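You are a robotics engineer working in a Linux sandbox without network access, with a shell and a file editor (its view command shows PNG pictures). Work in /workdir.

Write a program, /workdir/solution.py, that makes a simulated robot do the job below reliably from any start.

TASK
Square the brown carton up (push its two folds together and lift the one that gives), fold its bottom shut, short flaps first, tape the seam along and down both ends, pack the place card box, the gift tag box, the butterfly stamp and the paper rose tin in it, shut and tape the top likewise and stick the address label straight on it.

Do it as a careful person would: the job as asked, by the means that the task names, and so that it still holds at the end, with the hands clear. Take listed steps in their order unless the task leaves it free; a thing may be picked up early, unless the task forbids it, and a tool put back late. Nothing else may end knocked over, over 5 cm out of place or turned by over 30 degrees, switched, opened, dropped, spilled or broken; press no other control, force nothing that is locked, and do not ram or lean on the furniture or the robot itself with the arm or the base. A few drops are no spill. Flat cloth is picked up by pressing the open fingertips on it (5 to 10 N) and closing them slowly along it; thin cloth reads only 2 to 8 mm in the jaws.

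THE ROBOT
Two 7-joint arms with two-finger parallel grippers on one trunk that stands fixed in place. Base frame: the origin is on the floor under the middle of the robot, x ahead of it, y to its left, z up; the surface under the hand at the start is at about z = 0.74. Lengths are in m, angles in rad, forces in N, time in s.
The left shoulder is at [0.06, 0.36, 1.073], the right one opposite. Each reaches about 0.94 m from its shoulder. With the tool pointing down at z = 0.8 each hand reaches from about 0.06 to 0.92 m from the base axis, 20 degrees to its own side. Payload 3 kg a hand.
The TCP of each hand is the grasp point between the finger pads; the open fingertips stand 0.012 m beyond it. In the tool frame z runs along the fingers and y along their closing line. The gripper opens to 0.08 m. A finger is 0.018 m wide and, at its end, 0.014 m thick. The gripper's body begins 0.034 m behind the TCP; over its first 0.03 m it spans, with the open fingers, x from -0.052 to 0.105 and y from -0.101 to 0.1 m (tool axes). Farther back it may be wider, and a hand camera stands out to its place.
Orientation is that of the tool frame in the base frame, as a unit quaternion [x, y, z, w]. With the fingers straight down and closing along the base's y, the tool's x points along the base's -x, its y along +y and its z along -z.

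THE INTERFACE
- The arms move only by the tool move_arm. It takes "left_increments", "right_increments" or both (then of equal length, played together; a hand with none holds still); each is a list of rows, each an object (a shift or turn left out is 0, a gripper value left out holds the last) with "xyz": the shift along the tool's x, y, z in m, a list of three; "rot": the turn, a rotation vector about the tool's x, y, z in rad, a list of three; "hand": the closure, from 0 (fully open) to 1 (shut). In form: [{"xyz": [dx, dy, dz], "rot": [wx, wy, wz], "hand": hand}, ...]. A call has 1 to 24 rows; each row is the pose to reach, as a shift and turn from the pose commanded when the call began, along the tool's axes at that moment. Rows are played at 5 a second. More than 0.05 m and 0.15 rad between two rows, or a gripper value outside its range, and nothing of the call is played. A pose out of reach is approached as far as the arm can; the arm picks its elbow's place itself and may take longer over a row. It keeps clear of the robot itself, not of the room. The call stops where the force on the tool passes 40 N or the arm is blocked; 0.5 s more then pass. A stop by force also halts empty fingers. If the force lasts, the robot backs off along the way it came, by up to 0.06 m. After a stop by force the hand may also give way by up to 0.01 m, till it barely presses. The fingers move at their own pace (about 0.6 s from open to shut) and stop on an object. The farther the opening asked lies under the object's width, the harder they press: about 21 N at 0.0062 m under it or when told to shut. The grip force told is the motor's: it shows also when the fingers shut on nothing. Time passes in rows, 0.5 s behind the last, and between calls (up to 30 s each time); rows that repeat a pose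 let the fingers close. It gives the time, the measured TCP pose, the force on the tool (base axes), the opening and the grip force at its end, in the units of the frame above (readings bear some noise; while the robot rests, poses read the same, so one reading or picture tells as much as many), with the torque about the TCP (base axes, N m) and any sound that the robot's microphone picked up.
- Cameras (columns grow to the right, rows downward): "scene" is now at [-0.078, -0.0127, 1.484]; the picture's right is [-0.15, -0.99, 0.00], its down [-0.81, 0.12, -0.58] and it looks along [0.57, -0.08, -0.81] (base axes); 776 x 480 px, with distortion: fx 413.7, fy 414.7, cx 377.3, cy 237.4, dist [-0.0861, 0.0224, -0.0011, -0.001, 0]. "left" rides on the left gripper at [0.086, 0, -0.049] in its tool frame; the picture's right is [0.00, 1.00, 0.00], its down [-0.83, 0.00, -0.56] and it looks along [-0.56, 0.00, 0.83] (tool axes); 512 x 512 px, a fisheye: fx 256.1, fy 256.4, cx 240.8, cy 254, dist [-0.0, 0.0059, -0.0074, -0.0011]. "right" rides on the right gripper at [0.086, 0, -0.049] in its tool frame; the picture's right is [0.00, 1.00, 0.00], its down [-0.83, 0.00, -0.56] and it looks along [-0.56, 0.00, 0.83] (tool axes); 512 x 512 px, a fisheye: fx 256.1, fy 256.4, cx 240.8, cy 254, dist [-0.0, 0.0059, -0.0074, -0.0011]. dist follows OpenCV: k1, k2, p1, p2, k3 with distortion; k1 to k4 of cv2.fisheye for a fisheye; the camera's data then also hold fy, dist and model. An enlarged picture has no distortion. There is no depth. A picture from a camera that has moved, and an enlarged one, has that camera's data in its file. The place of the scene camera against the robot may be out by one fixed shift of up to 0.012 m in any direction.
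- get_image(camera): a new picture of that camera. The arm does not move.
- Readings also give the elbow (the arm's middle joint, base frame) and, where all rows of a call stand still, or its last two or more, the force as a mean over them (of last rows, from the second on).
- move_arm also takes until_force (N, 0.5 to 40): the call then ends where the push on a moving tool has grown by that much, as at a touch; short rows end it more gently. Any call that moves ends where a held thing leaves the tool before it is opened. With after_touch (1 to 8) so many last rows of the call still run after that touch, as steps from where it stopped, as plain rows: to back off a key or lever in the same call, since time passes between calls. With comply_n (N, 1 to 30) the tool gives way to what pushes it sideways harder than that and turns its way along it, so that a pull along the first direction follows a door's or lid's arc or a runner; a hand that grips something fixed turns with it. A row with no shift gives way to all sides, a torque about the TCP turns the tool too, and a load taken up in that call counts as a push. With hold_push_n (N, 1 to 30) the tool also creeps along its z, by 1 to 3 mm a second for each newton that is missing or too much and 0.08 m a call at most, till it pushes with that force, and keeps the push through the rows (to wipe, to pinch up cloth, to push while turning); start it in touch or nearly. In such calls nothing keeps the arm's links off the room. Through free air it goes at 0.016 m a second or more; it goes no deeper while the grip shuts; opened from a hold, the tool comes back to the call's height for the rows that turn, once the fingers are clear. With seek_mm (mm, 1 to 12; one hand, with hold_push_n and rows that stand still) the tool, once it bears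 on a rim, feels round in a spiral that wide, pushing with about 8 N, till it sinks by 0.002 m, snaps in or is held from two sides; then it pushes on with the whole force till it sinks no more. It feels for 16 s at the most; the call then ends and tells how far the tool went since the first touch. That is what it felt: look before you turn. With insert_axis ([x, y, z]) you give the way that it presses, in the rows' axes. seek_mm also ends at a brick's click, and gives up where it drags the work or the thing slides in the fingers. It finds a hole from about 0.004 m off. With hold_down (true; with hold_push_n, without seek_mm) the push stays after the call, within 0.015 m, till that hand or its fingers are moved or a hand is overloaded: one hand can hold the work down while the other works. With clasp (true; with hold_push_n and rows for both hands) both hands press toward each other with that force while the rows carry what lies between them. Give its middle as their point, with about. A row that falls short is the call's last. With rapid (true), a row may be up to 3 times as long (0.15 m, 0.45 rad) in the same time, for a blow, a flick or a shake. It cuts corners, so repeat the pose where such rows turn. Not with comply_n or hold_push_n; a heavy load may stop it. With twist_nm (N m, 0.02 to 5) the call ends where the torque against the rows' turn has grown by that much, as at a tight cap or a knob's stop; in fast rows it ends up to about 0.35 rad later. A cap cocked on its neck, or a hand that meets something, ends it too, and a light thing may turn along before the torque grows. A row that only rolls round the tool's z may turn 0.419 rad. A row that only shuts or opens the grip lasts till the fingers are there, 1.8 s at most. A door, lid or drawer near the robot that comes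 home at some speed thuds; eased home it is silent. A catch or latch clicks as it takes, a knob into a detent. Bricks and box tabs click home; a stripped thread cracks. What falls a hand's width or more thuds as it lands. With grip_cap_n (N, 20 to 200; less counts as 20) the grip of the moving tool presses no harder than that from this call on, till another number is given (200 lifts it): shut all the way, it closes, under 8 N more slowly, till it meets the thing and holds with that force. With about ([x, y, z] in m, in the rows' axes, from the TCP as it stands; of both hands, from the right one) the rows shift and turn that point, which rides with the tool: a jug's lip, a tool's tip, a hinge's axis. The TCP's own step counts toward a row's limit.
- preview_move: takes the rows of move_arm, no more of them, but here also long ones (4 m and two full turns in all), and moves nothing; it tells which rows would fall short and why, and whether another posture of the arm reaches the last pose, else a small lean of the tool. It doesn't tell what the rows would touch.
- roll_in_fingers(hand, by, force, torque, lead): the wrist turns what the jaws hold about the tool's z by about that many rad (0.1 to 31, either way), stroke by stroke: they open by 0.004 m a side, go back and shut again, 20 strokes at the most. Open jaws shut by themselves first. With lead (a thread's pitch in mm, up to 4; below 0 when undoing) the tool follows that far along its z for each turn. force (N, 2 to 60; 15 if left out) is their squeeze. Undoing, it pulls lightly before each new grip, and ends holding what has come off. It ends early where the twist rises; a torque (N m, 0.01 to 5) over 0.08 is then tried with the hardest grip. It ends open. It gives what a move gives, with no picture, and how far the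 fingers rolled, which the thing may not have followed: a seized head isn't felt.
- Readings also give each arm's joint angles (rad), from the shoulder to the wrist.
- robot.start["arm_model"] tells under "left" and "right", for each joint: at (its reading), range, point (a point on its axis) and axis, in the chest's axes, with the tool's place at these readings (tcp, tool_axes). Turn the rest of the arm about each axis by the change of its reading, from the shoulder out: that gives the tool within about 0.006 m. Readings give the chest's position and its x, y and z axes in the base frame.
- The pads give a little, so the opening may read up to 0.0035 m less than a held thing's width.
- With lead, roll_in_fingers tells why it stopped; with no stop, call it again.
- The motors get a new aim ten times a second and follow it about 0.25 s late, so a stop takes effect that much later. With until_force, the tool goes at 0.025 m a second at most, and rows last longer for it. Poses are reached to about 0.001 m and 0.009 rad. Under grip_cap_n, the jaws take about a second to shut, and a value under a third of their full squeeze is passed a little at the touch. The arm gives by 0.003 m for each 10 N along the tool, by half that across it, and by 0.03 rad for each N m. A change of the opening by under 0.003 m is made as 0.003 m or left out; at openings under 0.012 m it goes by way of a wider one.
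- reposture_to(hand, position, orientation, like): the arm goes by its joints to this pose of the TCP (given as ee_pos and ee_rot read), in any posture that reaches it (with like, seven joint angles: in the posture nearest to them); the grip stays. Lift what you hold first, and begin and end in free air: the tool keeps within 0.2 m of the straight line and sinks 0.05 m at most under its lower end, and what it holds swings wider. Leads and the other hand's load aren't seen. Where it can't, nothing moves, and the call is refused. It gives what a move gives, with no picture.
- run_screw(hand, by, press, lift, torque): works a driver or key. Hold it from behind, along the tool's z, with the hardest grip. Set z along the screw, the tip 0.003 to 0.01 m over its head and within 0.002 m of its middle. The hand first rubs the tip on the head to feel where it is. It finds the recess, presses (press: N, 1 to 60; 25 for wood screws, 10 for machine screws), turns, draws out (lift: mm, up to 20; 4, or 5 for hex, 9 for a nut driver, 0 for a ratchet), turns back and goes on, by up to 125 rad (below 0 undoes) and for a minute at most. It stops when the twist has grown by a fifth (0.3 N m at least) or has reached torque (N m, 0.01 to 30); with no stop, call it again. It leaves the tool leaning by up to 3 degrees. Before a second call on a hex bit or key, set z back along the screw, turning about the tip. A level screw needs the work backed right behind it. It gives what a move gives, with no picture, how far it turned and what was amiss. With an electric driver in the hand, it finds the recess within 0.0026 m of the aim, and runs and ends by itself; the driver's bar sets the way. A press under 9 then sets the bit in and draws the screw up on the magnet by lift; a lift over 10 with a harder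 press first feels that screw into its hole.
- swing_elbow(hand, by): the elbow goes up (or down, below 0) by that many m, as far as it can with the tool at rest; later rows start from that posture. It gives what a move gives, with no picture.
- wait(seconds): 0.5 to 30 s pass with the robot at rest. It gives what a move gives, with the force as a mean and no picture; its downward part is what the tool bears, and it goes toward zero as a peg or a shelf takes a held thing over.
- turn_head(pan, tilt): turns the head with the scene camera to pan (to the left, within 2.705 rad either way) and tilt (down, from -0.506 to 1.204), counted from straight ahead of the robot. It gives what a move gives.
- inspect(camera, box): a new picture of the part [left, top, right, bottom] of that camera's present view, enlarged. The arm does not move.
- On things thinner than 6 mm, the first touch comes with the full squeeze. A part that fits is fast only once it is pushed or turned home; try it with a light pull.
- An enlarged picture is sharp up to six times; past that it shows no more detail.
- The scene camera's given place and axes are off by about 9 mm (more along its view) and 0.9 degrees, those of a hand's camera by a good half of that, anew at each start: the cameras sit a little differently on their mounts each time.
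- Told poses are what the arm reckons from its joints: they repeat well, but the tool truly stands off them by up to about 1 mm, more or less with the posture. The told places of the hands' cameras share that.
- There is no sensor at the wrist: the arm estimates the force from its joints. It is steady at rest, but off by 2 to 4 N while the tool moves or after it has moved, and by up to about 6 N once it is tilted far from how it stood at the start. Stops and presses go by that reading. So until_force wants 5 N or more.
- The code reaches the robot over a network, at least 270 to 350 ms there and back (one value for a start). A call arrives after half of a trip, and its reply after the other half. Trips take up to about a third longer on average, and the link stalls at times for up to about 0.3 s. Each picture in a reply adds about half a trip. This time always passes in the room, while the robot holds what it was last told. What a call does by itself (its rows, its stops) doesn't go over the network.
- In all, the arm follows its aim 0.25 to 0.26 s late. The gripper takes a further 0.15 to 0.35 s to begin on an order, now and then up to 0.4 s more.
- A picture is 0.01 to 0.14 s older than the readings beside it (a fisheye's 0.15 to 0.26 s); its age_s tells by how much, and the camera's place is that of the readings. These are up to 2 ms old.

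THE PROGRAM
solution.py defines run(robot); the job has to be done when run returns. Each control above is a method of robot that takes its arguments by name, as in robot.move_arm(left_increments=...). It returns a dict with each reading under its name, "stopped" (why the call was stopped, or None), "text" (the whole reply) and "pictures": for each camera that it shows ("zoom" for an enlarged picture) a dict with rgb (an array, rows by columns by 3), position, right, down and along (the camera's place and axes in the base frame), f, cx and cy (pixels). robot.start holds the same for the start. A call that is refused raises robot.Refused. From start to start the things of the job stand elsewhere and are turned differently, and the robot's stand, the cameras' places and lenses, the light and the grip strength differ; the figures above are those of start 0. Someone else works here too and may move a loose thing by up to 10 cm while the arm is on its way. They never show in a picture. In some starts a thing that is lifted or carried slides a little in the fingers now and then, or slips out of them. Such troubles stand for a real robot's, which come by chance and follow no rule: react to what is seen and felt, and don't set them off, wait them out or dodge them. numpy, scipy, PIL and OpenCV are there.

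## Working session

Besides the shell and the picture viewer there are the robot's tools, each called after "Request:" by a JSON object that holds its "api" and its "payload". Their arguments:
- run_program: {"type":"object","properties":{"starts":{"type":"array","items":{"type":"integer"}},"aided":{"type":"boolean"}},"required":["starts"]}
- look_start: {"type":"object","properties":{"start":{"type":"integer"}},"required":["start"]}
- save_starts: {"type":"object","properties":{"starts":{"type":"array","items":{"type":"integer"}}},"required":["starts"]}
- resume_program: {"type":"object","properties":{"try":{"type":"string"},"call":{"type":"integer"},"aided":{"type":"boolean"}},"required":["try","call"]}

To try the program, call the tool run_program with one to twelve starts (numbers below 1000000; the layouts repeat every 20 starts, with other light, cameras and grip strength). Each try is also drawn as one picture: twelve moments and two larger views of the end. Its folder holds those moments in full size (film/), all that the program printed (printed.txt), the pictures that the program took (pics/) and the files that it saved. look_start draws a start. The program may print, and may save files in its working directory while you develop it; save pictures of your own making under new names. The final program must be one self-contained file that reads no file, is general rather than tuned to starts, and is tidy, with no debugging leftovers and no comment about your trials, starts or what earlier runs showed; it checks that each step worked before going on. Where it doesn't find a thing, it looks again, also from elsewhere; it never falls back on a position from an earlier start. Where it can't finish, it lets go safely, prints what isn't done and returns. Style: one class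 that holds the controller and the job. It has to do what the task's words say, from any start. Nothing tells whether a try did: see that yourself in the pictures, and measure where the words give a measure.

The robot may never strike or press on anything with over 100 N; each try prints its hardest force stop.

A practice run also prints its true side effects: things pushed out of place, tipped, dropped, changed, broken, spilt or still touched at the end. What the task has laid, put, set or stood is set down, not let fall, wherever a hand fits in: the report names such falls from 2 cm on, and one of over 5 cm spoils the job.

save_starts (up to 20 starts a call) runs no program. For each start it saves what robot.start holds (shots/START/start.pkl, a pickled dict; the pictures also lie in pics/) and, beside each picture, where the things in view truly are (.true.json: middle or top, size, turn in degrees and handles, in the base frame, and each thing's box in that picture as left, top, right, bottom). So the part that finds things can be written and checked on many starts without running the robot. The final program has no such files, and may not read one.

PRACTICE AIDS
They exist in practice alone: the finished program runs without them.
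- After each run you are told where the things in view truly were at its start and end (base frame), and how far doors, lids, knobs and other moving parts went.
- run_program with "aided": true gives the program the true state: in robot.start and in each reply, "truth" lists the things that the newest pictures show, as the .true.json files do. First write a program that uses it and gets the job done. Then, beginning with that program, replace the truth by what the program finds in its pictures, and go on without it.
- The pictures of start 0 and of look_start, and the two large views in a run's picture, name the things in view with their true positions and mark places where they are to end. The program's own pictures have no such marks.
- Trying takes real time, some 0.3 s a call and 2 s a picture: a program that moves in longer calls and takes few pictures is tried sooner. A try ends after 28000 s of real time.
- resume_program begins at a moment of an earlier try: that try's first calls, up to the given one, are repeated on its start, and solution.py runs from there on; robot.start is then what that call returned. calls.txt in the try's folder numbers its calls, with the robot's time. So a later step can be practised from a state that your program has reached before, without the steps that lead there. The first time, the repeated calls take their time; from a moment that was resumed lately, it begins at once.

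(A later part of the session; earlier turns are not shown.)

```bash
cd /workdir; cat src/30_poses.py src/40_carton.py
```

```text
    # ------------------------------------------------------------------ steps, in the frame of the thing worked on

    @staticmethod
    def inward(hand, point, tilt, roll=0):
        """The fingertips' edge at a point, the fingers tilted from straight down toward the other hand."""
        side = SIDE[hand]
        return bring(TIP_EDGE, point, turn(Y, roll) * turn(X, -side * tilt) * frame(-Z, -side * Y))

    def on_flat(self, height):
        """Both hands on top of the flat carton."""
        return {'left': self.inward('left', (0.035, 0.09, height - 0.0045), 0),
                'right': self.inward('right', (0.035, -0.225, height), 0)}

    def at_folds(self, angle, squeeze, right_tilt=8, left_angle=0, left_tilt=8, shift=0):
        """The fingertips in the two folds, the right one raised by an angle round the crease between them."""
        crease = np.array([0, shift - 0.11, 0.0037])
        return {'left': self.inward('left', crease + turn(X, left_angle).apply(Y) * (0.22 - squeeze), left_tilt),
                'right': self.inward('right', crease - turn(X, -angle).apply(Y) * (0.15 - squeeze), right_tilt)}

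    def raising(self):
        return [self.at_folds(*row) for row in (
            (1.8, -0.009), (1.8, 0.009), (6, 0.009), (12, 0.007), (20, 0.004), (30, 0.002),
            (40, 0.0015, 20, 3, 30, -0.01), (52, 0.0015, 19, 6, 48, -0.025), (65, 0.0015, 12, 8, 58, -0.04),
            (78, 0.002, 6, 9, 63, -0.05), (92, 0.0035, 0, 9, 65, -0.05))]

    def overbending(self):
        bending = [(angle, np.interp(angle, (106, 127), (0.0035, 0.002)), -3) for angle in (99, 106, 113, 120, 127, 133)]
        easing = [(angle, (angle - 100) * 4e-5, 0) for angle in (125, 115, 105, 95, 84)]
        return [{'right': self.at_folds(*row, shift=-0.05)['right']} for row in bending + easing]

    def squaring(self):
        """The steps that need room beside the flat carton."""
        return self.raising() + [shifted(self.clasp(STAND_UP, 0, 0.02), y * Y) for y in (-0.055, -0.085)]

    def clasp(self, hold, angle, gap, lift=0.0):
        """Both hands at the end walls of a carton that has rolled by an angle and is lifted off the table."""
        (x0, x1, z0, z1), (x, z), roll = hold
        spin = turn(Y, angle)
        height = lift - spin.apply([(a, 0, b) for a in (x0, x1) for b in (z0, z1)])[:, 2].min()
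        point = spin.apply((x, 0, z)) + height * Z
        return {hand: self.inward(hand, point + side * (END + gap) * Y, 83, roll + angle) for hand, side in SIDE.items()}

    @staticmethod
    def at_short_flaps(hinge, angle, radius, tilt, face=1):
        """The inner finger of each open hand on the outer (1) or inner (-1) face of a short flap."""
        step = {}
        for hand, side in SIDE.items():
            attitude = turn(X, -side * tilt) * DOWN
            along, normal = turn(X, side * angle).apply([Z, side * face * Y])
            rim = min((TIP - side * y * Y for y in (0.04, 0.054)), key=lambda part: attitude.apply(part) @ normal)
            middle = TIP - side * 0.047 * Y
            lead = 0.003 + attitude.apply(middle - rim) @ normal
            step[hand] = bring(middle, (0, side * 0.11, hinge) + radius * along + lead * normal, attitude)
        return step

    @staticmethod
    def at_long_flaps(hinge, angle, radius, tilt, face=1):
        """The left hand on the far long flap and the right hand on the near one."""
        step = {}
        for hand, side in SIDE.items():
            along, normal = turn(Y, -side * angle).apply([Z, side * face * X])
            lead = 0.003 + 0.0088 * abs(np.cos(np.radians(angle + tilt)))
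            step[hand] = bring(TIP, (side * 0.076, 0, hinge + 0.004) + radius * along + lead * normal,
                               turn(Y, side * tilt) * DOWN)
        return step

    @staticmethod
    def beside_long_flaps(hinge, spread):
        """The fingers just outside the edges of the long flaps, which lean out by an angle."""
        reach = 0.101 + 0.076 * np.sin(np.radians(spread))
        return {hand: bring(TIP, (side * reach, 0, hinge + 0.043), turn(Y, side * (15 - spread / 3)) * DOWN)
                for hand, side in SIDE.items()}

    @staticmethod
    def at_corners(diagonal, height, gap):
        """Two opposite corners of the carton, each between the half-open fingers of a hand."""
        step = {}
        for hand, side in SIDE.items():
            corner, out = side * np.array([diagonal * FLANK, END, 0]), side * unit((diagonal, 1, 0))
            step[hand] = bring(TIP, corner + (gap - 0.0162) * out + height * Z, frame(-Z, out))
        return step

    @staticmethod
    def on_seam(top):
        return {'left': bring(0 * TIP, (0, 0.07, top), turn(X, -25) * frame(-Z, Y))}

    @staticmethod
    def at_gun(tilt, point):
        """The right hand on the gun's handle, its camera toward the nose."""
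        return {'right': (np.array(point, float), turn(Y, -tilt) * frame(-Z, X))}

    @staticmethod
    def on_handle():
        """The right hand on the top of the gun's handle, where it passes over the label feeder, leaning forward."""
        return {'right': (np.array([0.043, 0, 0.0475]), turn(Y, 15) * DOWN)}

    @staticmethod
    def at_butt(facing, angle=0):
        """The right hand on the butt of a gun that is raised about its nose, the camera toward that (1) or away (-1)."""
        lean = np.interp(angle, (0, 40), (0 if facing > 0 else -18, HANG))
        return {'right': (NOSE + turn(Y, angle).apply(BUTT - NOSE), turn(Y, -lean) * frame(-Z, facing * X))}

    @staticmethod
    def hanging(facing, lean):
        """The right hand high over the gun's place, the gun hanging from it by its butt."""
        return {'right': (BUTT + (0.1, 0, 0.36), turn(Y, -lean) * frame(-Z, facing * X))}

    @staticmethod
    def at_goods(name):
        """The left hand across a thing, pitched so that its camera stays above the carton's wall."""
        pitch, along, _, _ = STOWAGE[name]
        return {'left': (np.array([along, 0, GOODS[name][2] - 0.003]), turn(Y, -pitch) * frame(-Z, X))}

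    @staticmethod
    def at_label(hand, along, height):
        """The fingertips over the label's middle line, slanting so that they close across its faces.

        The left hand comes in askew, which keeps its wrist off the right shoulder."""
        part, skew = (TIP - 0.007 * X, -30) if hand == 'left' else (TIP, 0)
        return {hand: bring(part, (along, 0, FEEDER + height), turn(Y, 55) * turn(Z, skew) * frame(X, -Y))}

    @staticmethod
    def on_label(hand, along, height, tilt=0):
        """The fingertips on the label's middle line, the hand leaning out over its free end."""
        return {hand: bring(TIP, (along, 0, FEEDER + height), turn(Y, tilt) * frame(-Z, X))}

    def with_roller(self, along, height, lean):
        """The right hand with the gun's roller over the seam, at a distance right of the middle."""
        gun = turn(X, lean) * Rotation.from_matrix(np.c_[-Z, Y, X])
        point, attitude = self.at_gun(*GUN_HELD)['right']
        return {'right': ((0, -along, height) + gun.apply(point - ROLLER), gun * attitude)}

    # ------------------------------------------------------------------ squaring up and turning over

    def play(self, place, *steps, **options):
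        return self.move(*course(place, steps), **options)

    def hover(self, place, step, height, gap, onward=()):
        """Comes down to some way above a step, in a posture in which the arms can take it and the onward ones."""
        goal = placed(place, shifted(step, height * Z))
        aloft = max([1.05] + [TABLE + corners[:, 2].max() + 0.11 for corners in self.shapes])
        above = overhead(goal, aloft)
        self.rise(goal, aloft)
        for hand in goal:
            steps = [other for other in (goal, placed(place, step), *onward) if hand in other]
            self.prepare(hand, above[hand], [*steps, overhead(steps[-1])])
        self.move(above, above, goal, gap=gap)

    def approach(self, name, step, height, gap, onward=()):
        """Hovers over a thing and looks whether it is still there; if not, finds it anew and comes again."""
        hidden = False
        for _ in range(4):
            place = self.places[name]
            self.hover(place, step, height, gap, onward)
            shows = self.see(name, self.look('scene', place), shown=0.5)
            if apart(self.places[name], place) < 0.014 and (shows or hidden):
                self.places[name] = place
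                return place
            self.rest()
            self.places[name] = place
            hidden = apart(self.find(name), place) < 0.014
        raise RuntimeError(f'the {name} does not stay in one place')

    def squaring_place(self, things, tolerance=0.0):
        """Where the hands have most room and reach to square the carton up, and that room.

        It is the carton's own place if that nearly does."""
        place = self.places['flat carton']
        places = self.grid(place, np.arange(-10, 11) * 0.01, np.arange(-16, 17) * 0.005, np.arange(-9, 10) * 5)
        hands = self.swept(self.squaring())
        room = np.min([self.room(hands, places, things),
                       self.room_to_slide(block(*BULK['flat carton'][0][:4], 0, count=10), place, places, things),
                       self.room(self.beads(block(-0.07, 0.07, -0.26, 0.11, 0, count=3)), places, ['table edge'])], axis=0)
        strain = (np.maximum(np.abs(places[:, 3] - 4) - 14, 0) / 500 + np.maximum(np.abs(places[:, 0] - 0.51) - 0.09, 0) / 4
                  + self.cramp([shifted(self.clasp(STAND_UP, 0, 0.03), -0.08 * Y)], places, 0.36) / 4)
        way = apart(places, place)
        merit = np.minimum(room, 0.013) - strain - 0.03 * way
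        best = way.argmin() if merit[way.argmin()] > merit.max() - tolerance else merit.argmax()
        return places[best], room[best]

    def make_room(self):
        """Slides the gun aside if it is too near the carton for the one hand or too near the shoulder for the other."""
        things = set(self.around_carton())
        cramp = self.cramp([self.at_gun(*GUN_HELD)], self.places['gun'][None], GUN_SPAN)
        if self.squaring_place(things)[1] < 0.003 or cramp > 0.03:
            work = self.swept(course(self.squaring_place(things - {'gun'})[0], self.squaring()))
            self.slide_gun(lambda: self.gun_stand([self.at_gun(*GUN_HELD)], 'flat carton', work=work))

    def slide_flat(self, tolerance):
        """Slides the flat carton to where it is best squared up."""
        for _ in range(3):
            place, goal = self.places['flat carton'], self.squaring_place(self.around_carton(), tolerance)[0]
            if apart(goal, place) == 0:
                return
            there = self.approach('flat carton', self.on_flat(0.0125), 0.07, 0, [placed(goal, self.on_flat(0.0085))])
            if apart(there, place) == 0:
                self.play(place, self.on_flat(0.017), pace=0.02)
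                self.play(place, self.on_flat(0.0085), pace=0.003)
                self.play(goal, self.on_flat(0.0085), pace=0.005)
                self.shift(SIDE, 0.02 * Z, pace=0.01)
                self.rest()
                self.places['flat carton'], tolerance = goal, 0.008
                self.find('flat carton')

    def squeeze(self, place):
        """How hard the two hands press toward each other."""
        return (self.force('left') - self.force('right')) @ heading(place[3] + 90) / 2

    def open_folds(self):
        """Pushes the folds together and lifts the right one. It gives only if the push is level with its crease."""
        for attempt, offset in enumerate((0, 0.001, 0, -0.001, 0.002, 0)):
            self.slide_flat(0.008 if attempt else 0.003)
            steps = [{**step, **shifted({'right': step['right']}, offset * Z)} for step in self.raising()[:6]]
            place = self.places['flat carton']
            onward = course(place, self.raising() + self.overbending())
            if apart(self.approach('flat carton', steps[0], 0.07, 0.048, onward), place) > 0:
                continue
            self.play(place, shifted(steps[0], 0.015 * Z), pace=0.03)
            self.play(place, steps[0], pace=0.004)
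            free = self.squeeze(place)
            self.play(place, steps[1], pace=0.005)
            self.play(place, *steps[2:], pace=0.005)
            if 2.5 < self.squeeze(place) - free < 13:
                return place
            if self.squeeze(place) - free > 13:
                self.play(place, *steps[4::-1], pace=0.005)
            self.rest()
            self.find('flat carton')
        raise RuntimeError('neither fold gives')

    def square_up(self):
        """Opens the flat carton and bends its walls on past upright, as the card springs back."""
        place, steps = self.open_folds(), self.raising()
        self.play(place, *steps[6:], pace=0.01)
        left = {'left': steps[-1]['left']}
        self.play(place, shifted(left, (0, 0.02, 0.002)), pace=0.004)
        self.play(place, shifted(left, (0, 0.04, 0.04)), shifted(left, (0, 0.1, 0.2)))
        self.play(place, *self.overbending()[:6], pace=0.01)
        self.play(place, *self.overbending()[6:], pace=0.01)
        self.shift(['right'], 0.02 * Z, pace=0.006)
        self.shift(['right'], 0.1 * Z - 0.05 * Y, roughly=True)
        del self.places['flat carton']
        self.leave(np.append(spot(place, (0, -0.08, 0)), place[3]), lying(BOTTOM_UP, 87, 83, 79, 75), 0)

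    def leave(self, place, shapes, doubt=0.014):
        """Takes the hands away and looks whether the carton has the place and one of the shapes that it should."""
        self.rest()
        self.places['carton'], self.shapes = place, shapes
        if apart(self.find('carton'), place) < doubt:
            self.places['carton'] = place

    def station(self, mid, *steps):
        """The place with the most room to fold and tape the carton at, and to take these steps too."""
        top = mid + LID
        turning = [placed(np.array([0, 0, 0, yaw]), self.at_corners(diagonal, top - 0.025, 0.02))
                   for diagonal, yaws in ((1, (0, 50, 100)), (-1, (-80, -40, 0))) for yaw in yaws]
        folding = [self.beside_long_flaps(mid + HINGE, SPREAD if mid == UPRIGHT else 0)]
        taping = [self.with_roller(0.113, top, 50), self.with_roller(0.13, top - 0.055, 80)]
        places = self.grid(np.array([0, 0, TABLE, -15]), np.arange(0.4, 0.585, 0.005), np.arange(-0.07, 0.24, 0.005), 0)
        things = self.around_carton()
        room = np.min([self.room(self.swept(turning + folding + list(steps)), places, things),
                       self.room(self.swept(taping), places, set(things) - {'gun'}),
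                       self.room(self.beads(disc(0, 0, 0.137, 0, count=48)), places, things),
                       self.room(self.beads(disc(0, 0, 0.118, 0)), places, ['table edge'])], axis=0)
        if mid == UPRIGHT:
            room = np.min([room] + [self.grasps(name, places)[1].max(0) + 0.004 for name in GOODS], axis=0)
        strain = (0.05 * np.linalg.norm(places[:, :2] - (0.51, 0.05), axis=1)
                  + (self.cramp(turning, places, 0.35) + self.cramp(steps, places, 0.25)) / 4)
        return self.roomiest(places, room, strain)

    def roll_over(self, hold, goal, shapes):
        """Clasps the carton by its end walls, rolls it by a quarter turn away from the robot and sets it down."""
        def rolling(start):
            return [placed(start + (goal - start) * angle / 90, self.clasp(hold, angle, -0.0035, 0.025))
                    for angle in range(0, 91, 6)]

        leaving = [placed(goal, self.clasp(hold, 90, gap, lift)) for gap, lift in ((0.015, 0), (0.02, 0.06), (0.04, 0.12))]
        place = self.approach('carton', self.clasp(hold, 0, 0.03), 0.06, 0.04, rolling(self.places['carton']) + leaving)
        self.play(place, self.clasp(hold, 0, 0.02), pace=0.012)
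        free = self.squeeze(place)
        self.play(place, self.clasp(hold, 0, -0.0035), pace=0.004)
        if self.squeeze(place) - free < 2.5:
            raise RuntimeError('the carton is not between the hands')
        self.move(rolling(place)[0], pace=0.008)
        self.move(*rolling(place)[1:])
        self.play(goal, self.clasp(hold, 90, -0.0035), pace=0.004)
        for step, pace in zip(leaving, (0.005, 0.03, 0.045)):
            self.move(step, pace=pace)
        self.leave(goal, shapes)

    def stand_up(self):
        gun = self.places['gun']
        self.places['gun'] = self.gun_stand([self.at_gun(*GUN_HELD)])
        self.places['site'] = self.station(BOTTOM_UP, self.clasp(STAND_UP, 90, 0.015), self.clasp(LAY_DOWN, 0, 0.015))
        self.places['gun'] = gun
        self.roll_over(STAND_UP, self.places['site'], standing(BOTTOM_UP, 0, True))

    def lay_down(self):
        places = self.grid(self.places['carton'], np.arange(-8, 13) * 0.01, np.arange(-8, 9) * 0.01, np.arange(-2, 7) * 5)
        steps = [self.clasp(LAY_DOWN, 90, 0.015), self.clasp(SET_UPRIGHT, 0, 0.015)]
        room = np.min([self.room(self.swept(steps), places, self.around_carton()),
                       self.room(self.beads(block(-0.127, 0.053, -END, END, 0)), places, self.around_carton()),
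                       self.room(self.beads(block(-0.06, 0.053, -END, END, 0)), places, ['table edge'])], axis=0)
        strain = (0.06 * np.linalg.norm((places - (0.55, 0.05, TABLE, -5)) * (1, 0.5, 0, 0.003), axis=1)
                  + self.cramp(steps, places, 0.3) / 4)
        self.roll_over(LAY_DOWN, self.roomiest(places, room, strain), lying(LID, 87.5, 90))

    def set_upright(self):
        self.places['site'] = self.station(UPRIGHT, self.clasp(SET_UPRIGHT, 90, 0.015))
        self.roll_over(SET_UPRIGHT, self.places['site'], standing(UPRIGHT, 0, True))

    def turn_on(self, mid, diagonal, yaw, onward):
        """Turns the shut carton to a yaw at its site, between fingers that stand round two opposite corners.

        Its ends are alike, so from then on it counts as being at the onward yaw."""
        def turning(start):
            return [placed(start + (goal - start) * k / 20, self.at_corners(diagonal, height, 0.0005)) for k in range(21)]

        site, height = self.places['site'], mid + LID - 0.025
        goal = site + (0, 0, 0, yaw)
        place = self.approach('carton', self.at_corners(diagonal, height, 0.014), 0.06, 0.05, turning(self.places['carton']))
        self.play(place, self.at_corners(diagonal, height, 0.014), pace=0.02)
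        self.move(turning(place)[0], pace=0.004)
        for first in (0, 5, 10, 15):
            self.places['carton'] = place + (goal - place) * (first + 2.5) / 20
            self.move(*turning(place)[first + 1:first + 6])
        self.play(goal, self.at_corners(diagonal, height, 0.014), pace=0.004)
        self.play(goal, self.at_corners(diagonal, height + 0.06, 0.014), pace=0.02)
        self.leave(site + (0, 0, 0, onward), self.shapes, 0)

    # ------------------------------------------------------------------ the flaps

    def fold_short_flaps(self, hinge, most):
        """Bends the short flaps right down to the end walls, from where they spring back to about level."""
        steps = [self.at_short_flaps(hinge, angle, np.interp(angle, (0, 90), (0.055, 0.038)), np.clip(165 - angle, -3, 30))
                 for angle in (-14, 0, 30, 60, 90, 110, 125, 140, 150, 160, 168, most, most, 160, 140, 120, 100, 80)]
        steps.append(shifted(steps[1], 0.1 * Z))
        place = self.approach('carton', steps[0], 0.09, 0.08, course(self.places['carton'], steps))
        self.play(place, steps[0], pace=0.03)
        for part in (steps[1:8], steps[8:13], steps[13:-1]):
            self.play(place, *part, pace=0.007)
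        self.play(place, steps[-1])

    def fold_long_flaps(self, hinge, spread):
        """Folds the long flaps down from how far they lean out. Returns False if they catch on the short ones."""
        start = self.beside_long_flaps(hinge, spread)
        steps = [self.at_long_flaps(hinge, angle, np.interp(angle, (0, 90), (0.052, 0.037)), min(15 + 0.3 * angle, 30))
                 for angle in (0, 15, 30, 45, 60, 75, 90, 100)]
        away = shifted(self.at_long_flaps(hinge, -10, 0.06, 15), 0.05 * Z)
        place = self.approach('carton', start, 0.06, 0.032, course(self.places['carton'], [*steps, away]))
        free = self.play(place, start, *steps[:4], pace=0.006, until_force=18)
        if free:
            self.play(place, *steps[4:], pace=0.006)
            self.play(place, self.at_long_flaps(hinge, 30, 0.06, 24), pace=0.01)
        self.play(place, away)
        return free

    def fold_flaps(self, mid, spread):
        for most in (175, 180, 184):
            self.fold_short_flaps(mid + HINGE, most)
            self.shapes = standing(mid, -spread)
            if self.fold_long_flaps(mid + HINGE, spread):
                return self.leave(self.places['carton'], standing(mid, 42))
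        raise RuntimeError('the long flaps catch on the short ones')

    def spread_flaps(self):
        """Bends the long top flaps outward, so that a hand fits in between."""
        hinge = UPRIGHT + HINGE
        start = self.at_long_flaps(hinge, 14, 0.06, 30, -1)
        bending = [self.at_long_flaps(hinge, angle, 0.06, 30 + angle / 4, -1) for angle in range(0, -91, -15)]
        easing = [self.at_long_flaps(hinge, angle, 0.06, 10, -1) for angle in (-65, -40, -15)]
        place = self.approach('carton', start, 0.08, 0.032, course(self.places['carton'], bending + easing))
        self.play(place, start, pace=0.02)
        self.play(place, *bending, pace=0.007)
        self.play(place, *easing, pace=0.01)
        self.leave(place, standing(UPRIGHT, -SPREAD, True))
```

```bash
cd /workdir; cat src/50_tape.py src/60_pack.py src/70_label.py src/90_run.py
```

```text
    # ------------------------------------------------------------------ the tape

    def grasp(self, name, step, width, onward=(), spare=0.022, tolerance=0.008):
        """Takes a step onto a thing and grips it. Gives up if the hand's camera shows it elsewhere than it was."""
        hand, = step
        place, opening, before = self.places[name], width + spare, backed(step, 0.04)
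        self.hover(place, step, 0.09, opening, onward)
        if not self.see(name, self.look(hand)):
            self.rest()
            self.find(name)
            return False
        if apart(self.places[name], place) > 0.012:
            return False
        place = self.places[name]
        self.play(place, before)
        if (self.play(place, step, pace=0.005, until_force=14)
                and self.see(name, self.look(hand), shown=0.7) and apart(self.places[name], place) < tolerance):
            self.places[name] = place
            self.grip(hand, 0)
            if abs(self.gap(hand) - width) < 0.006:
                return True
            self.grip(hand, opening)
        self.play(place, before, pace=0.01)
        return False

    def gun_stand(self, steps, *others, home=None, work=np.zeros((0, 4))):
        """The nearest place for the gun, or the one nearest to home, with room for steps on it and for other work."""
        gun, things = self.places['gun'], {*self.around_carton(), *others} - {'gun'}
        places = self.grid(gun, np.arange(-26, 27) * 0.005, np.arange(-16, 17) * 0.005, np.arange(-2, 3) * 6)
        outline = np.vstack([block(*part[:4], 0, count=3) for part in BULK['gun']])
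        room = np.min([self.room_to_slide(outline, gun, places, things), self.room(self.swept(steps), places, things),
                       self.room(self.beads(disc(0, 0, 0.02, 0)), places, ['table edge']),
                       self.room_left('gun', places, work)], axis=0)
        way = apart(places, gun)
        strain = 0.05 * way + self.cramp(steps, places, GUN_SPAN) / 4
        merit = np.minimum(room, 0.012) - (strain if home is None else apart(places, home) / 5)
        return gun if merit[way.argmin()] > merit.max() - 0.004 else places[merit.argmax()]

    def grasp_gun(self, step, onward):
        gripped = self.grasp('gun', step, HANDLE, onward)
        if gripped and apart(self.places['gun'], self.gun_left) > 0.025:
            self.gun_home = self.places['gun']  # someone else has put it there
        return gripped

    def slide_gun(self, choose):
        """Slides the gun over the table to the place that choose gives, unless it is there."""
        for _ in range(6):
            goal, step = choose(), self.on_handle()
            if apart(goal, self.places['gun']) == 0:
                return
            if self.grasp_gun(step, [placed(goal, step)]):
                self.play(goal, step, pace=0.006)
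                self.grip('right', 2 * HANDLE)
                self.places['gun'] = self.gun_left = goal
                self.shift(['right'], 0.03 * Z)
                return
        raise RuntimeError('the gun could not be moved')

    def over_gun(self, place, other):
        """The lowest step over the gun's place from which it can swing to another step and meet nothing."""
        (point, attitude), things = self.at_gun(*GUN_HELD)['right'], set(self.around_carton()) - {'gun'}
        corners = np.vstack([block(*part[:4], z, count=3)[:, :3] for part in BULK['gun'] for z in (0, part[4])])
        balls = np.vstack([self.beads(attitude.inv().apply(corners - point)), HAND])
        for height in (0.12, 0.16, 0.2, 0.24):
            step = placed(place, {'right': (point + height * Z, attitude)})
            way = [{'right': blend(step['right'], other['right'], share)} for share in np.linspace(0, 1, 11)]
            if self.room(self.swept(way, balls), np.zeros((1, 4)), things)[0] > 0.025:
                break
        return step

    def take_gun(self, goal):
        """Picks the gun up and carries it to a step."""
        step = self.at_gun(*GUN_HELD)
        for _ in range(6):
            self.slide_gun(lambda: self.gun_stand([step], 'site', 'carton'))
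            if self.grasp_gun(step, [self.over_gun(self.places['gun'], goal), goal]):
                self.held['right'], self.gun_left = 'gun', self.places['gun']
                self.shift(['right'], 0.04 * Z, pace=0.008)
                return self.move(self.over_gun(self.places['gun'], goal), goal)
        raise RuntimeError('the gun could not be gripped')

    def put_gun_down(self):
        place, step = self.gun_left, self.at_gun(*GUN_HELD)
        if self.lowering:
            self.carry('right', *self.lowering[:2])
            self.move(*self.lowering[2:], pace=0.012)
        else:
            self.carry('right', self.over_gun(place, self.aim), placed(place, shifted(step, 0.04 * Z)))
            self.play(place, shifted(step, 0.008 * Z), pace=0.008)
            self.play(place, shifted(step, -0.002 * Z), pace=0.002, until_force=14)
        del self.held['right']
        self.places['gun'], self.lowering = place, None
        self.grip('right', 2 * HANDLE)
        self.move(backed({'right': self.aim['right']}, 0.06), pace=0.02)

    def retrieve_gun(self, name):
        """Lifts the fallen gun by its butt, so that it hangs nose down, and lays it right side up near its stand."""
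        def plan(facing):
            step = shifted(self.at_butt(facing), -DROOP * Z * (name != 'gun'))
            laid = facing if name == 'gun' else -facing
            arc = [self.at_butt(laid, angle) for angle in range(80, -1, -8)]
            self.places['gun'] = self.gun_left
            goal = self.gun_stand(arc[::2], 'carton')
            merit = sum(min(self.room(self.swept([end]), there[None], things)[0], 0.01) - self.cramp([end], there[None], 0.3)[0]
                        for end, there in ((step, place), (arc[-1], goal)))
            return merit, facing, step, goal, course(goal, [self.hanging(laid, 0), shifted(arc[0], 0.03 * Z), *arc])

        things = {*self.around_carton(), 'carton'} - {'gun'}
        for _ in range(4):
            place = self.places[name]
            _, facing, step, goal, lowering = max(plan(1), plan(-1))
            self.places[name] = place
            lifted, plumb = course(place, [self.hanging(facing, HANG), self.hanging(facing, 0)])
            way = [lifted, plumb, *self.swivel(plumb, lowering[0])]
            if self.grasp(name, step, HANDLE, way + lowering, tolerance=0.035):
                self.held['right'], self.gun_left, self.lowering = 'gun', goal, lowering
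                self.move(lifted, pace=0.012)
                self.move(*way[1:], pace=0.02)
                self.put_gun_down()
                self.rest()
                return self.find('gun')
        raise RuntimeError('the fallen gun could not be gripped')

    @staticmethod
    def swivel(start, end):
        """Steps between two of the right hand, which points down, that turn it the way round that its wrist allows."""
        (point, attitude), (goal, _) = start['right'], end['right']
        first, last = (np.degrees(np.arctan2(*step['right'][1].apply(X)[1::-1])) for step in (start, end))
        angle = wrap(last - 280) - wrap(first - 280)
        return [{'right': (point + share * (goal - point), turn(Z, share * angle) * attitude)} for share in (0.33, 0.67)]

    def tidy_gun(self):
        """Brings the gun back to where it belongs."""
        for _ in range(2):
            if apart(self.find('gun'), self.gun_home) > 0.025:
                self.slide_gun(lambda: self.gun_stand([self.on_handle()], 'carton', home=self.gun_home))
                self.rest()

    def hold_shut(self, mid):
        """Presses the long flaps down with the left hand, on the half of the seam that is not taped next."""
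        top = mid + LID
        place = self.approach('carton', self.on_seam(top), 0.11, 0.08)
        self.play(place, self.on_seam(top + 0.06), pace=0.012)
        self.play(place, self.on_seam(top + 0.008), pace=0.005, gap=0.06)
        self.held['left'], self.shapes = 'flaps', standing(mid, 90)
        self.see('carton', self.look('scene', place), 0.03, shown=0.5)
        self.shapes = standing(mid, 42) + standing(mid, 90)

    def release_flaps(self):
        del self.held['left']
        self.shift(['left'], 0.06 * Z, pace=0.01)

    def stroke(self, top):
        """Rolls tape from the middle of the seam to its right end and on down the end wall."""
        def steps(*rows):
            return [placed(place, self.with_roller(along, top + height, lean)) for along, height, lean in rows]

        def roll(*rows, pace):
            self.move(*steps(*rows), pace=pace)

        place = self.places['carton']
        self.take_gun(*steps((0.17, 0.08, 45)))
        self.prepare('right', self.aim['right'], steps((-0.012, 0.04, 30), (-0.012, 0, 30), (0.111, 0, 50), (0.125, 0, 80),
                                                       (0.118, -0.06, 80), (0.21, 0.04, 55)), most=0.8)
        roll((-0.012, 0.04, 30), pace=0.045)
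        roll((-0.012, 0.017, 30), pace=0.006)
        level = 0.017 - self.press('right', -Z, 7.5, 0.025)
        roll((0.04, level, 35), (0.08, level, 43), (0.111, level, 50), pace=0.01)
        roll((0.119, level + 0.001, 65), (0.125, level, 80), (0.129, level - 0.004, 80), (0.129, level - 0.011, 80), pace=0.004)
        wall = 0.129 - self.press('right', heading(place[3] + 90), 6, 0.022)
        roll((wall, level - 0.06, 80), (wall, level - 0.06, 80), (wall + 0.01, level - 0.06, 80), pace=0.005)
        roll((0.17, -0.03, 72), (0.21, 0.04, 55), pace=0.02)

    def taped(self, top):
        """Whether the tape, which is redder than the card, covers the right half of the seam and runs down the end."""
        self.hover(self.places['carton'], {'right': (np.array([0, -0.15, top]), frame(-Z, -Y))}, 0.1, 0.08)
        picture = self.look('right')
        if not self.see('carton', picture):
            return False
        red, green, _ = np.moveaxis(cv2.GaussianBlur(picture['rgb'].astype(np.float32), (0, 0), 1) / picture['white'], 2, 0)
        redness = np.log((red + 0.02) / (green + 0.02))
        line = np.array([(0, -y, top) for y in np.arange(0, 0.106, 0.005)]
                        + [(0, -END, top - depth) for depth in np.arange(0.012, 0.046, 0.004)])
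        tints = {x: self.sample(picture, redness, spot(self.places['carton'], line + x * X)) for x in (-0.042, -0.011, 0.011, 0.042)}
        lead = np.minimum(tints[-0.011] - tints[-0.042], tints[0.011] - tints[0.042])
        return median_filter(lead, 3).min() > 0.06

    def tape_half(self, mid):
        for _ in range(3):
            if self.taped(mid + LID):
                return self.leave(self.places['carton'], standing(mid, 90), 0)
            self.rest()
            self.hold_shut(mid)
            self.stroke(mid + LID)
            self.put_gun_down()
            self.release_flaps()
            self.rest(['left'])
        raise RuntimeError('the tape does not hold')

    def taping(self, mid):
        """The arm can roll tape toward the right only, so the carton is turned for the second half of the seam."""
        return (lambda: self.tape_half(mid), lambda: self.turn_on(mid, 1, 100, -80),
                lambda: self.turn_on(mid, -1, 0, 0), lambda: self.tape_half(mid))


    # ------------------------------------------------------------------ the goods

    def grasps(self, name, cartons):
        """The ways round in which a thing can be gripped, and their merits with the open carton at each of the places.

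        What counts is room for the hand, reach, and little turning on the way to the carton."""
        (length, width, _), place, steps, merits = GOODS[name], self.places[name], [], []
        for yaw in range(0, 360, 180 if length > width else 90 if SEARCH[name][0] else 15):
            steps.append(placed(np.array([0, 0, 0, yaw]), self.at_goods(name)))
            step = placed(place, steps[-1])
            hand = self.swept([step, backed(step, 0.04)])
            room = np.minimum(self.room_left('open carton', cartons, hand), self.room(hand, np.zeros((1, 4)), ['leaflet']))
            stretch = max(np.linalg.norm(wrist('left', step['left'])) - 0.76, 0)
            merits.append(np.minimum(room, 0.02) - abs(wrap(place[3] + yaw - 165)) / 20000 - stretch)
        return steps, np.array(merits)

    def best_grasp(self, name):
        steps, merits = self.grasps(name, self.places['carton'][None])
        return steps[merits.argmax()]

    def set_down(self, step):
        """Lowers what the left hand carries until it stands, at about this step, and lets go."""
        self.move(shifted(step, 0.012 * Z), pace=0.015)
        self.move(shifted(step, -0.002 * Z), pace=0.002, until_force=6)
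        self.grip('left', GOODS[self.held.pop('left')][1] + 0.012)
        self.shift(['left'], 0.03 * Z, pace=0.01)
        self.rise(['left'])

    def pack(self, name):
        width, (_, _, x, z) = GOODS[name][1], STOWAGE[name]
        spares = (0.016, 0.014, 0.01, 0.005, 0.01, 0.005)  # ever less, in case a finger lands on a neighbour
        if not any(self.grasp(name, self.best_grasp(name), width, spare=spare) for spare in spares):
            raise RuntimeError(f'the {name} could not be gripped')
        self.held['left'] = name
        self.shift(['left'], 0.04 * Z, pace=0.01)
        stowed = placed(np.array([x, 0, z, 180]), self.at_goods(name))
        self.set_down(placed(self.approach('carton', stowed, 0.2 - z, None), stowed))
        del self.places[name]

    def put_back(self, name):
        place, step = self.places[name], self.best_grasp(name)
        self.hover(place, step, 0.06, None)
        self.set_down(placed(place, step))


    # ------------------------------------------------------------------ the label

    def make_way(self, hand):
        """Takes the right hand away from the feeder if the left one is to work there."""
        if hand == 'left':
            self.move({'right': (np.array([0.7, -0.5, 1.17]), DOWN)})

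    def peel_label(self):
        """Slips a finger under the label's overhanging end, pinches it and draws it off the feeder."""
        for _ in range(4):
            place = self.places['label']
            near = np.linalg.norm(wrist('left', placed(place, self.at_label('left', -0.054, 0))['left'])) < 0.675
            hand = 'left' if near else 'right'
            steps = [self.at_label(hand, *row) for row in (
                (-0.054, -0.004), (-0.036, -0.004), (-0.036, 0.014), (-0.048, 0.032), (-0.048, 0.1))]
            self.make_way(hand)
            self.hover(place, steps[0], 0.05, 0.032, course(place, steps))
            if not self.see('label', self.look(hand)):
                self.rest()
                self.find('label')
            elif apart(self.places['label'], place) < 0.012:
                place = self.places['label']
                self.play(place, *steps[:2], pace=0.01)
                self.play(place, steps[2], pace=0.003, gap=0.012)
                self.grip(hand, 0)
                self.play(place, *steps[3:], pace=0.005)
                self.held[hand] = 'label'
                self.rise([hand])
                if not self.see('label', self.look('scene', place), 0.03):
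                    return hand
                del self.held[hand]
        raise RuntimeError('the label could not be peeled off')

    def laying(self, hand):
        """The steps that set the label's free end down and then lower the rest."""
        return [self.at_label(hand, 0.059 - 0.0855 * np.cos(angle), 0.013 + 0.0855 * np.sin(angle))
                for angle in np.radians((55, 40, 25, 12, 4))]

    def release_label(self, hand, place):
        """Opens the upper finger and draws the lower one out from under the label."""
        del self.held[hand]
        self.shift([hand], self.aim[hand][1].apply(-0.005 * Y), gap=0.01, pace=0.002, dwell=2)
        self.shift([hand], -0.03 * heading(place[3]), pace=0.002)
        self.shift([hand], 0.05 * Z - 0.02 * heading(place[3]), pace=0.02)

    def lay_label(self):
        """Lays the label on the carton. It clings to the finger, so the other hand holds it down meanwhile."""
        hand = next(iter(self.held), None) or self.peel_label()
        other, place = OTHER[hand], LABEL_PLACE * (1, 1, 1, -SIDE[hand])
        for _ in range(3):
            steps = course(place, self.laying(hand))
            goal = within(self.approach('carton', steps[0], 0.02, None, course(self.places['carton'], steps)), place)
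            self.play(goal, *self.laying(hand), pace=0.005)
            self.hover(goal, self.on_label(other, 0.08, 0, 38), 0.04, 0.02)
            self.play(goal, self.on_label(other, 0.037, 0.018, 38), self.on_label(other, 0.037, 0.009, 38), pace=0.008)
            self.press(other, -Z, 10, 0.015)
            self.release_label(hand, goal)
            self.play(goal, self.on_label(other, 0.045, 0.03, 38), pace=0.005)
            self.rest()
            self.places['laid label'] = goal
            if self.see('laid label', self.look('scene', goal), 0.03):
                return
            self.grip(hand, 0)
            self.held[hand] = 'label'
        raise RuntimeError('the label does not stay on the carton')

    def smooth_label(self):
        """Presses the label on, spot by spot, and looks whether it is straight."""
        place = self.places['laid label']
        place[3] %= 180
        self.hover(place, self.on_label('right', 0, 0), 0.03, 0.02)
        self.play(place, self.on_label('right', 0.014, 0.003), pace=0.01)
        level = 0.003 - self.press('right', -Z, 9, 0.015)
        for along in (0.014, 0.043, -0.014, -0.043):
            self.play(place, *(self.on_label('right', along, height) for height in (0.004, level, level, level, 0.004)),
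                      pace=0.003)
        self.rest()
        if apart(self.find('laid label'), within(self.find('carton'), LABEL_PLACE)) > 0.02:
            raise RuntimeError('the label is not straight in its place')
    # ------------------------------------------------------------------ the job

    def steps(self):
        """What is to be done, each step with its actions. An action that fails can be begun again."""
        return [('find the things', self.survey),
                ('square the carton up', self.make_room, self.square_up),
                ('stand it bottom up', self.stand_up),
                ('fold the bottom shut', lambda: self.fold_flaps(BOTTOM_UP, 0)),
                ('tape the bottom', *self.taping(BOTTOM_UP)),
                ('turn the carton over', self.lay_down, self.set_upright),
                ('spread the top flaps', self.spread_flaps),
                *((f'pack the {name}', lambda name=name: self.pack(name)) for name in GOODS),
                ('fold the top shut', lambda: self.fold_flaps(UPRIGHT, SPREAD)),
                ('tape the top', *self.taping(UPRIGHT), self.tidy_gun),
                ('stick the label on', self.lay_label, self.smooth_label)]

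    def let_go(self):
        """Puts back what the hands carry, lets go of all else and takes them away."""
        for hand in SIDE:
            self.aim[hand], name = self.pose(hand), self.held.get(hand)
            if name == 'gun':
                self.shift([hand], 0.06 * Z - 0.06 * heading(self.places['carton'][3] + 90), pace=0.01)
                self.put_gun_down()
            elif name in GOODS:
                self.put_back(name)
            elif name is None:
                self.shift([hand], 0.02 * Z, pace=0.005, gap=min(self.gap(hand) + 0.015, 0.08), roughly=True)
        if 'left' in self.held:
            self.release_flaps()
        self.rest()

    def put_label_back(self, hand):
        place = within(self.places['feeder'], (0.02, 0, 0, 0))
        self.make_way(hand)
        self.hover(place, self.laying(hand)[0], 0.02, None)
        self.play(place, *self.laying(hand), pace=0.005)
        self.release_label(hand, place)
        self.rest()

    def attempt(self, action):
        for _ in range(3):
            try:
                if self.stray:
                    self.find_stray()
                action()
                return True
            except RuntimeError as trouble:
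                if not self.recover(trouble):
                    break
        return False

    def recover(self, trouble):
        print(f'Trouble: {trouble}.')
        for _ in range(3):
            try:
                self.let_go()
                return True
            except RuntimeError as error:
                print(f'Trouble in letting go: {error}.')
        return False

    def run(self):
        steps = self.steps()
        while steps and all(self.attempt(action) for action in steps[0][1:]):
            steps.pop(0)
        for hand in [hand for hand, name in self.held.items() if name == 'label']:
            self.attempt(lambda: self.put_label_back(hand))
        print('Not done: ' + ', '.join(step[0] for step in steps) + '.' if steps else 'The job is done.')


def run(robot):
    CartonPacker(robot).run()
```

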